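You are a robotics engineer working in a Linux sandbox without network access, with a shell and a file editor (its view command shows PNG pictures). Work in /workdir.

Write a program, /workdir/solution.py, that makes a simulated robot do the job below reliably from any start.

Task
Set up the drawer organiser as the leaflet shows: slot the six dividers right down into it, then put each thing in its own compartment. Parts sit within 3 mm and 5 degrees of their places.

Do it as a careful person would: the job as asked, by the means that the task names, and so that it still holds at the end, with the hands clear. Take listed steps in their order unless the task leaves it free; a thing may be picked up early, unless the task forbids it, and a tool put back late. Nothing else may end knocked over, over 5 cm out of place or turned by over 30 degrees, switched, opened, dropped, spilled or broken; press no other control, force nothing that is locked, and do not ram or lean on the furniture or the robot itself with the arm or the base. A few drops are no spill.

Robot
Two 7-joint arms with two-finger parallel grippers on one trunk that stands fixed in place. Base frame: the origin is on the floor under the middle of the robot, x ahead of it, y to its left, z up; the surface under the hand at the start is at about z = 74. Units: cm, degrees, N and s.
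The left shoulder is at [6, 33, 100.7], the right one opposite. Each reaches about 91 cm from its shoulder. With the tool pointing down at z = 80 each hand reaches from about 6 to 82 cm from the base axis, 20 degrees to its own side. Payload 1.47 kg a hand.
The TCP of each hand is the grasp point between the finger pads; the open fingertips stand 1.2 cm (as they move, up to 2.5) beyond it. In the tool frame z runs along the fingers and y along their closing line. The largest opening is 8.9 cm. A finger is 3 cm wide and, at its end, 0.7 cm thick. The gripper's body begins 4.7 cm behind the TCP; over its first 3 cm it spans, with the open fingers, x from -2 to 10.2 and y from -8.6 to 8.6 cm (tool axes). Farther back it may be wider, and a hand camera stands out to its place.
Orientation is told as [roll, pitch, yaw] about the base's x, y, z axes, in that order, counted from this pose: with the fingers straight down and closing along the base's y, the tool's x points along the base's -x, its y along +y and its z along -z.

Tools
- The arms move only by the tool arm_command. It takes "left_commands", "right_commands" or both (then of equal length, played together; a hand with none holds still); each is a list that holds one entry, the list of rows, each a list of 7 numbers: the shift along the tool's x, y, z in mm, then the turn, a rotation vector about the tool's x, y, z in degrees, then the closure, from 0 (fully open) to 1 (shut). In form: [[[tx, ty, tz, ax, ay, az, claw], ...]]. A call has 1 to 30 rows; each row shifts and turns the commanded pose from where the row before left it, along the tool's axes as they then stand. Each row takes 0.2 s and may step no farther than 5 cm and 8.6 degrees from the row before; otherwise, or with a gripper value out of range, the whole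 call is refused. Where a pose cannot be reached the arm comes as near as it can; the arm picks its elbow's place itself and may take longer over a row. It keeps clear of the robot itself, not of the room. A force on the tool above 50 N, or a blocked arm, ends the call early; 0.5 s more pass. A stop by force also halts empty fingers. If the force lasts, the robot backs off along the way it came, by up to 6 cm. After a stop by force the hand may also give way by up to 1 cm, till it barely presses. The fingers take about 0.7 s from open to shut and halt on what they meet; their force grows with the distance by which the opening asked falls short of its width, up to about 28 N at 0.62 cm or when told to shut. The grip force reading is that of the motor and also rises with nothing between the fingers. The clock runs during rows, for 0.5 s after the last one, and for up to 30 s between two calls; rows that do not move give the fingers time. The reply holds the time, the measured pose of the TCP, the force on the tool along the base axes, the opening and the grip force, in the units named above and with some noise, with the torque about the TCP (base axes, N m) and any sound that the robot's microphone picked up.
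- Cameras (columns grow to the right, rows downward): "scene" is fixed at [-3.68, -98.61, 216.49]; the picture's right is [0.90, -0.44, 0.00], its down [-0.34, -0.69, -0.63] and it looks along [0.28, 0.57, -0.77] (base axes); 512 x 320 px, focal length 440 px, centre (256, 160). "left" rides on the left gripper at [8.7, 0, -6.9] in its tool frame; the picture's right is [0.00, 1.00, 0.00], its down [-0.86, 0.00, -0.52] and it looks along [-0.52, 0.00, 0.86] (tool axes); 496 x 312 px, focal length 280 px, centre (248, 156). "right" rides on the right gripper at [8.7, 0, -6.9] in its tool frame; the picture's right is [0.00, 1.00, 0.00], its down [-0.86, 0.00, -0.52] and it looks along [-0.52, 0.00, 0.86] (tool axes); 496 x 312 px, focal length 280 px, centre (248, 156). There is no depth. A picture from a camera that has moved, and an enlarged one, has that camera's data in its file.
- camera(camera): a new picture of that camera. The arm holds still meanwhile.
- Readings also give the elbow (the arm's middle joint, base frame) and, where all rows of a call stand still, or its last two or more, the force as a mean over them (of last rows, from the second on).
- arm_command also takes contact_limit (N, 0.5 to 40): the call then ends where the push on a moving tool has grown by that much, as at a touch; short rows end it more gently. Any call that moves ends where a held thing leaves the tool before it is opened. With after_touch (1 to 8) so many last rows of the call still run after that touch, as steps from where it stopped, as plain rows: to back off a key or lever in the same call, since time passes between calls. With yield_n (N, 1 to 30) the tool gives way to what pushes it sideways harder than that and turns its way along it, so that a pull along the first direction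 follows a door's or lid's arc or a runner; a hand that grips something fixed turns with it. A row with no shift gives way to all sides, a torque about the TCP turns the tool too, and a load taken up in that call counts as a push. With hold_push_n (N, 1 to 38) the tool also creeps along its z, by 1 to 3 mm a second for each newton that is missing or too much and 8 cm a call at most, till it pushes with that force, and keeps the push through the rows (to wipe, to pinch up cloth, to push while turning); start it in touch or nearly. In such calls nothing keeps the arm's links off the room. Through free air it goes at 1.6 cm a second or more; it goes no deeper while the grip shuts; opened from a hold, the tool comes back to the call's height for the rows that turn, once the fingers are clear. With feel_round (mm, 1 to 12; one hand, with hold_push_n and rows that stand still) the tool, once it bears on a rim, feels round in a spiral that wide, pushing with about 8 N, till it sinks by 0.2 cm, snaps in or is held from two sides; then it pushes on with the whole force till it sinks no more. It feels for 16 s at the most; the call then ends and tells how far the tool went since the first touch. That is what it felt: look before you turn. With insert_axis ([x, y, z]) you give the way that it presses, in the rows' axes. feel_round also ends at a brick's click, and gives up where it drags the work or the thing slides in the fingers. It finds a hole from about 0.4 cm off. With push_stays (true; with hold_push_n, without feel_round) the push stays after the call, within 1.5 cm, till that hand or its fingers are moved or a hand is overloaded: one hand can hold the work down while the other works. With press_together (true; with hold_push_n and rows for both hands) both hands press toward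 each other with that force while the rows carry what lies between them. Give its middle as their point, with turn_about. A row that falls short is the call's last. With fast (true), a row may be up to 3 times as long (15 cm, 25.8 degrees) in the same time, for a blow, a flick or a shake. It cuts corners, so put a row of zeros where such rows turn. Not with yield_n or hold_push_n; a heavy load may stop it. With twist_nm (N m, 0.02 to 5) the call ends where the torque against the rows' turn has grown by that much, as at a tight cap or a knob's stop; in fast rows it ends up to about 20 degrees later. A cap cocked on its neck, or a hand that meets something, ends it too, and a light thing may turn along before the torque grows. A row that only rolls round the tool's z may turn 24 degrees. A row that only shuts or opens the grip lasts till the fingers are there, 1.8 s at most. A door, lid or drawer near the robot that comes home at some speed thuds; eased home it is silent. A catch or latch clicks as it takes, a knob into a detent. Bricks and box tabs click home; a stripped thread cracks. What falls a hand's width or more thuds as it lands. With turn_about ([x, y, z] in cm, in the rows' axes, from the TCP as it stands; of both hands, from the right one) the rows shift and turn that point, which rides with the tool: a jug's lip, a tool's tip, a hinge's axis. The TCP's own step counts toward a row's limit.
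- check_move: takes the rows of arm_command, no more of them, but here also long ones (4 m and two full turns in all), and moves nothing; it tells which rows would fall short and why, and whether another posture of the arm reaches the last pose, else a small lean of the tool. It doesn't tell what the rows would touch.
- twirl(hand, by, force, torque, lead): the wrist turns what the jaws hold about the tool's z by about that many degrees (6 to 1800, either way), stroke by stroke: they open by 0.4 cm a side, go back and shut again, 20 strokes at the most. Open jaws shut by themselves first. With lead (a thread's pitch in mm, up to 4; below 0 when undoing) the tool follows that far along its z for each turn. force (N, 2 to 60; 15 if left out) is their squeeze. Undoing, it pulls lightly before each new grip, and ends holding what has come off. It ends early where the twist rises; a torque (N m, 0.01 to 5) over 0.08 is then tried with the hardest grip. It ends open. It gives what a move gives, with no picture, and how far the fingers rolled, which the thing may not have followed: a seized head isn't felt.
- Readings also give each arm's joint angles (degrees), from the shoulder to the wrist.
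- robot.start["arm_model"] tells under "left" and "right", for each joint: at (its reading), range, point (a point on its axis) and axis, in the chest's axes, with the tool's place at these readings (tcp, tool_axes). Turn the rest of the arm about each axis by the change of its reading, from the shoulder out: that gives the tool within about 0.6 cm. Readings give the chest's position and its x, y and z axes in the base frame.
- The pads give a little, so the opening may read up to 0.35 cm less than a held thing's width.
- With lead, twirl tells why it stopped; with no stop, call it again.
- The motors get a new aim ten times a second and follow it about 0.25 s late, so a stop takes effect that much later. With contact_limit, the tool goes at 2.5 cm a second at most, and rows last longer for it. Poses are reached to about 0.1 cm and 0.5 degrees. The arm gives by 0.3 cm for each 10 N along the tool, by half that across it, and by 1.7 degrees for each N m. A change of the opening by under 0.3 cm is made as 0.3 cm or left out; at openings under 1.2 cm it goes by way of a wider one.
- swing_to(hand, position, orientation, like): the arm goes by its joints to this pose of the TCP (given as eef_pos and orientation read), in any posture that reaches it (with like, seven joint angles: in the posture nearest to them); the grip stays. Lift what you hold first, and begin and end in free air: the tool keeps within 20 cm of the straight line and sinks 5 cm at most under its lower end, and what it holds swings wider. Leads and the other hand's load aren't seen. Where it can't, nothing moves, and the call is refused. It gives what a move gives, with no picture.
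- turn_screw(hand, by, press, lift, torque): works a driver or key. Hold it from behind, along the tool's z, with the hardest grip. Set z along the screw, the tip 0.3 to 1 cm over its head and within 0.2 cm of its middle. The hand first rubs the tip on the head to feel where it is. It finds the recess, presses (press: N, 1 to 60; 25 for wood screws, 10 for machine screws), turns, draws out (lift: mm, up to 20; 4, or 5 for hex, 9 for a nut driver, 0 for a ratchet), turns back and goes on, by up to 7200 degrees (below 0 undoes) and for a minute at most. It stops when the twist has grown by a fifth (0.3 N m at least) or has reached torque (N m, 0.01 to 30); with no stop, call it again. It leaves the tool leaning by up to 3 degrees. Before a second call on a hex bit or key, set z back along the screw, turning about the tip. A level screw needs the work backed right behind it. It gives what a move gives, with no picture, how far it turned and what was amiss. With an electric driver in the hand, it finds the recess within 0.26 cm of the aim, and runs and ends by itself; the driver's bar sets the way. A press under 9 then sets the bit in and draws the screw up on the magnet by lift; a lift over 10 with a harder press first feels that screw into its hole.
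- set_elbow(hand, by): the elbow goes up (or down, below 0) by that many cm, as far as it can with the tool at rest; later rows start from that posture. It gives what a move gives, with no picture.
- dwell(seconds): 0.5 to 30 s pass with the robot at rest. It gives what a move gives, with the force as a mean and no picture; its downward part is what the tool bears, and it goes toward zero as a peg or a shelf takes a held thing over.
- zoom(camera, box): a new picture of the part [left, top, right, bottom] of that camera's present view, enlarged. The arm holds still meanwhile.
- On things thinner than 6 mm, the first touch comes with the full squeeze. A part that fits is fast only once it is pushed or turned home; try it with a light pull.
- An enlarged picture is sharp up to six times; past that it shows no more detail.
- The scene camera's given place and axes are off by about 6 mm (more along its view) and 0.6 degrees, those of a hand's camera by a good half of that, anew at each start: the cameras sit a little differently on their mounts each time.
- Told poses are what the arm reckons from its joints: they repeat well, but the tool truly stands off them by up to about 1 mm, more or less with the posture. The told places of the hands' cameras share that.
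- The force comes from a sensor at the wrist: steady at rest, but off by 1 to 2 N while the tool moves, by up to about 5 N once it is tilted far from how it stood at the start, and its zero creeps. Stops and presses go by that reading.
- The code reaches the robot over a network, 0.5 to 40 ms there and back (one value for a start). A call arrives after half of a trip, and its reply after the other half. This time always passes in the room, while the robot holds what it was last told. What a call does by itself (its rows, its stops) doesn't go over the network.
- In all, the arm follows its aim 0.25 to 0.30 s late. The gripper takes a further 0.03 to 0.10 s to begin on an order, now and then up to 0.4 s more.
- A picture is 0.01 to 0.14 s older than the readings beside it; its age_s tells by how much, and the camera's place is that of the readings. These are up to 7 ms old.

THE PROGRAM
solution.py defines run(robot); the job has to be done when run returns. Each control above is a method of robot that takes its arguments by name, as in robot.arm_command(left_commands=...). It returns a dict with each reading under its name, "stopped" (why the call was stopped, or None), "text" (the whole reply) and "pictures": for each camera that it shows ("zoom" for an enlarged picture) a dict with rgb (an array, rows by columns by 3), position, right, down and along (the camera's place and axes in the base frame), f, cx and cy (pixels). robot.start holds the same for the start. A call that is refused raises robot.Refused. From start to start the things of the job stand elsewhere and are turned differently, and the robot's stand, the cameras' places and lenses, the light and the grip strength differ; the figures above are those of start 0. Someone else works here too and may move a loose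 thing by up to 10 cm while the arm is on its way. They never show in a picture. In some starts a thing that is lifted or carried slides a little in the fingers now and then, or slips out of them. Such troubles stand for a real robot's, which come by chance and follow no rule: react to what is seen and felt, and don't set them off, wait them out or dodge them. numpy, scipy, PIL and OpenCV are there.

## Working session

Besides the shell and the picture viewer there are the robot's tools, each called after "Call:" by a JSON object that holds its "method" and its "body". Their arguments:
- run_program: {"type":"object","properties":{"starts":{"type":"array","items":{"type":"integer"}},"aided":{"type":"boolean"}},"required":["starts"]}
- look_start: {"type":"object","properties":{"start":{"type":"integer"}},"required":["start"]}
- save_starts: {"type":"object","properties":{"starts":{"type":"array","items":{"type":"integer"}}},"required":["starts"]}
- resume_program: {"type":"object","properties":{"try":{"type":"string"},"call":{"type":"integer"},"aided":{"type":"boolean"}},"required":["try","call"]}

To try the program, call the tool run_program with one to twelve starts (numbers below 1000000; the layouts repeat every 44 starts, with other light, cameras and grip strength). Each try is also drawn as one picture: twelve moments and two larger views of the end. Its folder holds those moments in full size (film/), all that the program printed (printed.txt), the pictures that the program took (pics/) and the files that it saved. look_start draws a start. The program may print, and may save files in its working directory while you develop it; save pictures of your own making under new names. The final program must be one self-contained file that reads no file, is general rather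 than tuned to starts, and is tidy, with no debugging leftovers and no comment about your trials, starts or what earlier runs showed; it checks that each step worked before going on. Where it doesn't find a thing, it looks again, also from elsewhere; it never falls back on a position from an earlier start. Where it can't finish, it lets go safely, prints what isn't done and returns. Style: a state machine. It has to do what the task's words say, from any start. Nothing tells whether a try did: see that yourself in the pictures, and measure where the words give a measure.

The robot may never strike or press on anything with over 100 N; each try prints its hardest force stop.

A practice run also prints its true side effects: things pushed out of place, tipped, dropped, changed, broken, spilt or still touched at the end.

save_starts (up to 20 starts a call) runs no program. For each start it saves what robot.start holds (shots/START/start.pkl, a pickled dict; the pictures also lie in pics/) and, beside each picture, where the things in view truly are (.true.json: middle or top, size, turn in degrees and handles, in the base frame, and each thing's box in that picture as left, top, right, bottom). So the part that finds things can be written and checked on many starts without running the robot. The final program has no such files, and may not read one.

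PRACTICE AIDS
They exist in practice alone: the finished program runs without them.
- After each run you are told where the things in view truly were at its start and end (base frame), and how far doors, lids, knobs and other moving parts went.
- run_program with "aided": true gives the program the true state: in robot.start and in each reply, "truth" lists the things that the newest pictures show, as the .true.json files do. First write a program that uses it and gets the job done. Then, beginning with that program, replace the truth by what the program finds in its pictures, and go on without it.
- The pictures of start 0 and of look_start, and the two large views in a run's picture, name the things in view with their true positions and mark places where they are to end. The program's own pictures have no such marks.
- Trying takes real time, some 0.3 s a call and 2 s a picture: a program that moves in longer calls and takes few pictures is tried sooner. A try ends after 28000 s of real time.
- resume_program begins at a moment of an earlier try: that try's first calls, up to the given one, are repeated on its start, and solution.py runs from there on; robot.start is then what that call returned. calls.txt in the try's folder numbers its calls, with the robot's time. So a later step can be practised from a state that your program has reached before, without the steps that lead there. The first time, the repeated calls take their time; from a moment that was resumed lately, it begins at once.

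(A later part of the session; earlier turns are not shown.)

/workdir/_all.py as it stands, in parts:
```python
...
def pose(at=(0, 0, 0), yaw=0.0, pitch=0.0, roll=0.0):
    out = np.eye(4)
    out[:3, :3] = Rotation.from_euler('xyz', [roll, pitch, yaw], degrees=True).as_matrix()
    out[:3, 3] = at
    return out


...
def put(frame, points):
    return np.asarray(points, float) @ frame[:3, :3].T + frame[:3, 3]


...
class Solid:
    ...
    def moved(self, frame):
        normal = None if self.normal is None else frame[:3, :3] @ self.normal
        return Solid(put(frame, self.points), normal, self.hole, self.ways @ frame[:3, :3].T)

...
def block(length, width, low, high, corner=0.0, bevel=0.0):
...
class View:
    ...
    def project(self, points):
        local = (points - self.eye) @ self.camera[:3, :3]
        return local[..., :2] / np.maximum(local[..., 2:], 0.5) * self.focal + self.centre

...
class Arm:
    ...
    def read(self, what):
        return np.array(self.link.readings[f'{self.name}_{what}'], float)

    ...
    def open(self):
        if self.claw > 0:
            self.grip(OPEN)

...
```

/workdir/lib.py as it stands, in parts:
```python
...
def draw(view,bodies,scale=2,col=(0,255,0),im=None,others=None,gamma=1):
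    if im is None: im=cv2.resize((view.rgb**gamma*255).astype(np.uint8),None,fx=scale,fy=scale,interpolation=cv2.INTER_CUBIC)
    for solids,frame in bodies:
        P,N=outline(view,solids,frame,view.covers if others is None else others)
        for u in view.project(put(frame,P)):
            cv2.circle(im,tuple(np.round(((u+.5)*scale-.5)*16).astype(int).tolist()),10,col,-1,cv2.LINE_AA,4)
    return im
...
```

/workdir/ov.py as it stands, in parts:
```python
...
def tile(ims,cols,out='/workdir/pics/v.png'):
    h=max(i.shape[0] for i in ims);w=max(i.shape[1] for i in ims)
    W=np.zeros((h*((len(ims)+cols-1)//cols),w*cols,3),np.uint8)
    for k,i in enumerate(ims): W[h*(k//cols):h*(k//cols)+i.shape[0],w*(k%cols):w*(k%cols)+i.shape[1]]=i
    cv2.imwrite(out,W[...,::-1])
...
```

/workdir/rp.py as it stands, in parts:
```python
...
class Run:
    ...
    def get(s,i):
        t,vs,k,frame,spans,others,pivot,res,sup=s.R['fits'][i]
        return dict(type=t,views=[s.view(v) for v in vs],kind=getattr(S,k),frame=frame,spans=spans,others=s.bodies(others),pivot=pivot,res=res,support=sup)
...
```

View /workdir/pics/v.png

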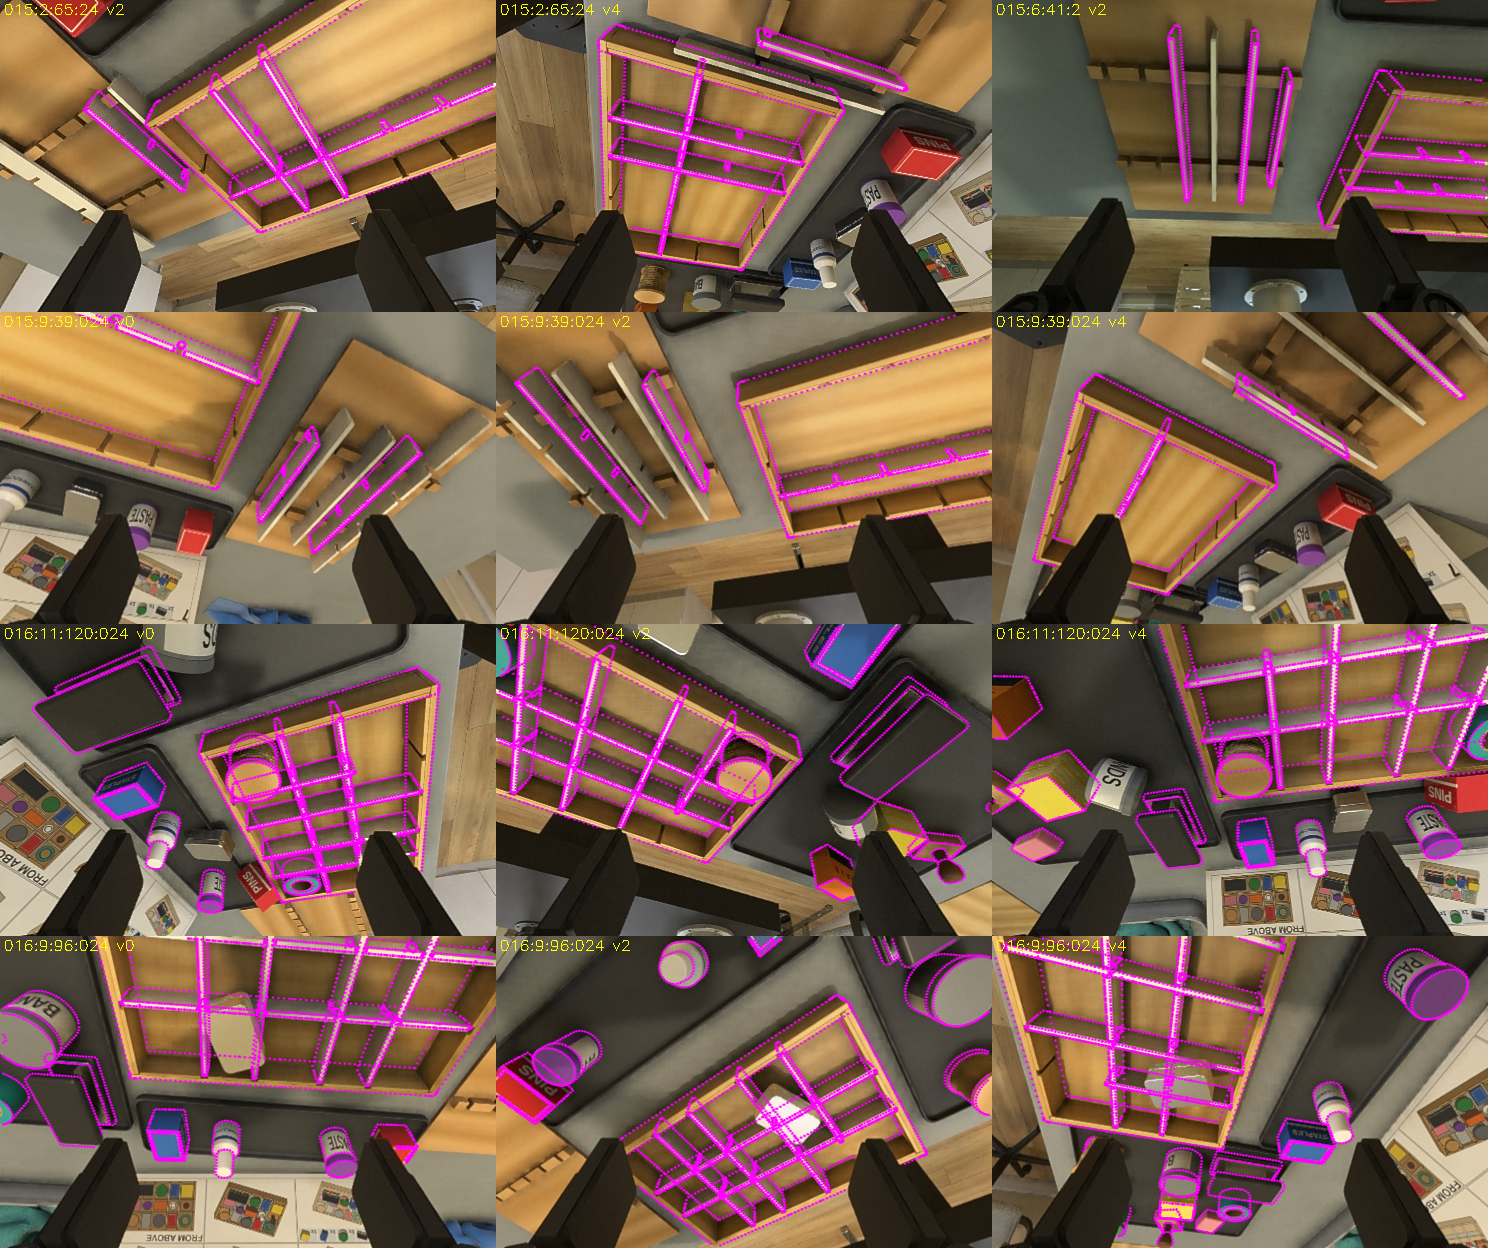

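```bash
cd /workdir && grep -h STOPPED runs/01[56]_start*/log.txt | grep -v "left the tool\|forced" | cut -c1-200 | head; python - <<'EOF'
import json,glob
for f in ['start0/pics/000_scene.json']: print(open(f).read()[:600])
for f in sorted(glob.glob('shots/*/pics/*scene*.true.json'))[:1]:
    print([ (t['name']) for t in json.load(open(f))] if isinstance(json.load(open(f)),list) else json.load(open(f)).keys())
EOF
python - <<'EOF'
import sys; sys.path.insert(0,'/workdir')
from rp import *
r=Run('018_start24')
ims=[]
idx=[i for i,x in enumerate(r.R['fits']) if x[2]=='CROSS' and x[0]=='fit' and x[6] is not None][:1]
for i in idx:
    g=r.get(i); v=g['views'][0]; im=draw(v,[],1.5)
    for s,f in v.covers:
        for so in s:
            h=cv2.convexHull(np.round(v.project(put(f,so.points)).clip(-3000,3000)*1.5).astype(np.int32)); cv2.polylines(im,[h],True,(0,255,0))
    ims.append(im)
# rack from above, leaflet
i=[i for i,x in enumerate(r.R['fits']) if x[2]=='LONG' and x[0]=='search'][0]; g=r.get(i)
c=pose((49.5,40.5,74))
for v in g['views']:
    im=draw(v,[],1.5)
    for so in [block(1.4,20,0.6,1.7).moved(pose((x,0,0))) for x in (-5,5)]+[block(24,21,0,.6)]:
        h=cv2.convexHull(np.round(v.project(put(c,so.points))*1.5).astype(np.int32)); cv2.polylines(im,[h],True,(0,255,0))
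    ims.append(im)
import PIL.Image
ims.append(cv2.resize(np.array(PIL.Image.open(sorted(glob.glob('/workdir/runs/018_start24/film/*'))[3]).convert('RGB')),(744,468)))
tile(ims,2)
EOF
```

```text
c135 f38 left STOPPED stopped in row 10 (left hand): the force on the tool changed by as much as was asked; the commanded pose now lies on the row's line, as far along as the tool got [49.69 30.76 78.
c155 f44 left STOPPED stopped in row 6 (left hand): the force on the tool changed by as much as was asked; the commanded pose now lies on the row's line, as far along as the tool got [49.68 37.15 80.2
c112 f39 left STOPPED stopped in row 6 (left hand): the force on the tool changed by as much as was asked; the commanded pose now lies on the row's line, as far along as the tool got [49.46 34.86 80.3
c174 f54 left STOPPED stopped in row 5 (left hand): the force on the tool changed by as much as was asked; the commanded pose now lies on the row's line, as far along as the tool got [47.04 31.53 83.1
c149 f43 left STOPPED stopped in row 6 (left hand): the force on the tool changed by as much as was asked; the commanded pose now lies on the row's line, as far along as the tool got [43.43 34.21 80.3
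c178 f59 left STOPPED stopped in row 6 (left hand): the force on the tool changed by as much as was asked; the commanded pose now lies on the row's line, as far along as the tool got [59.56 32.11 80.2
c103 f28 left STOPPED stopped in row 5 (left hand): the force on the tool changed by as much as was asked; the commanded pose now lies on the row's line, as far along as the tool got [54.95 47.06 81.0
c347 f121 right STOPPED stopped in row 7 (right hand): the force on the tool changed by as much as was asked; the commanded pose now lies on the row's line, as far along as the tool got [52.05 4.96 85
c350 f121 right STOPPED stopped in row 19 (right hand): the force on the tool changed by as much as was asked; the commanded pose now lies on the row's line, as far along as the tool got [46.88 -18.70
c614 f164 right STOPPED stopped in row 2 (right hand): the force on the tool changed by as much as was asked; the commanded pose now lies on the row's line, as far along as the tool got [46.96 -18.49 
{"position": [-3.68, -98.61, 216.49], "right": [0.8961, -0.4439, 0.0], "down": [-0.3436, -0.6934, -0.6333], "along": [0.2812, 0.5675, -0.7739], "f": 439.6, "cx": 256.0, "cy": 160.0, "age_s": 0.022}
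dict_keys(['time_s', 'things'])
```

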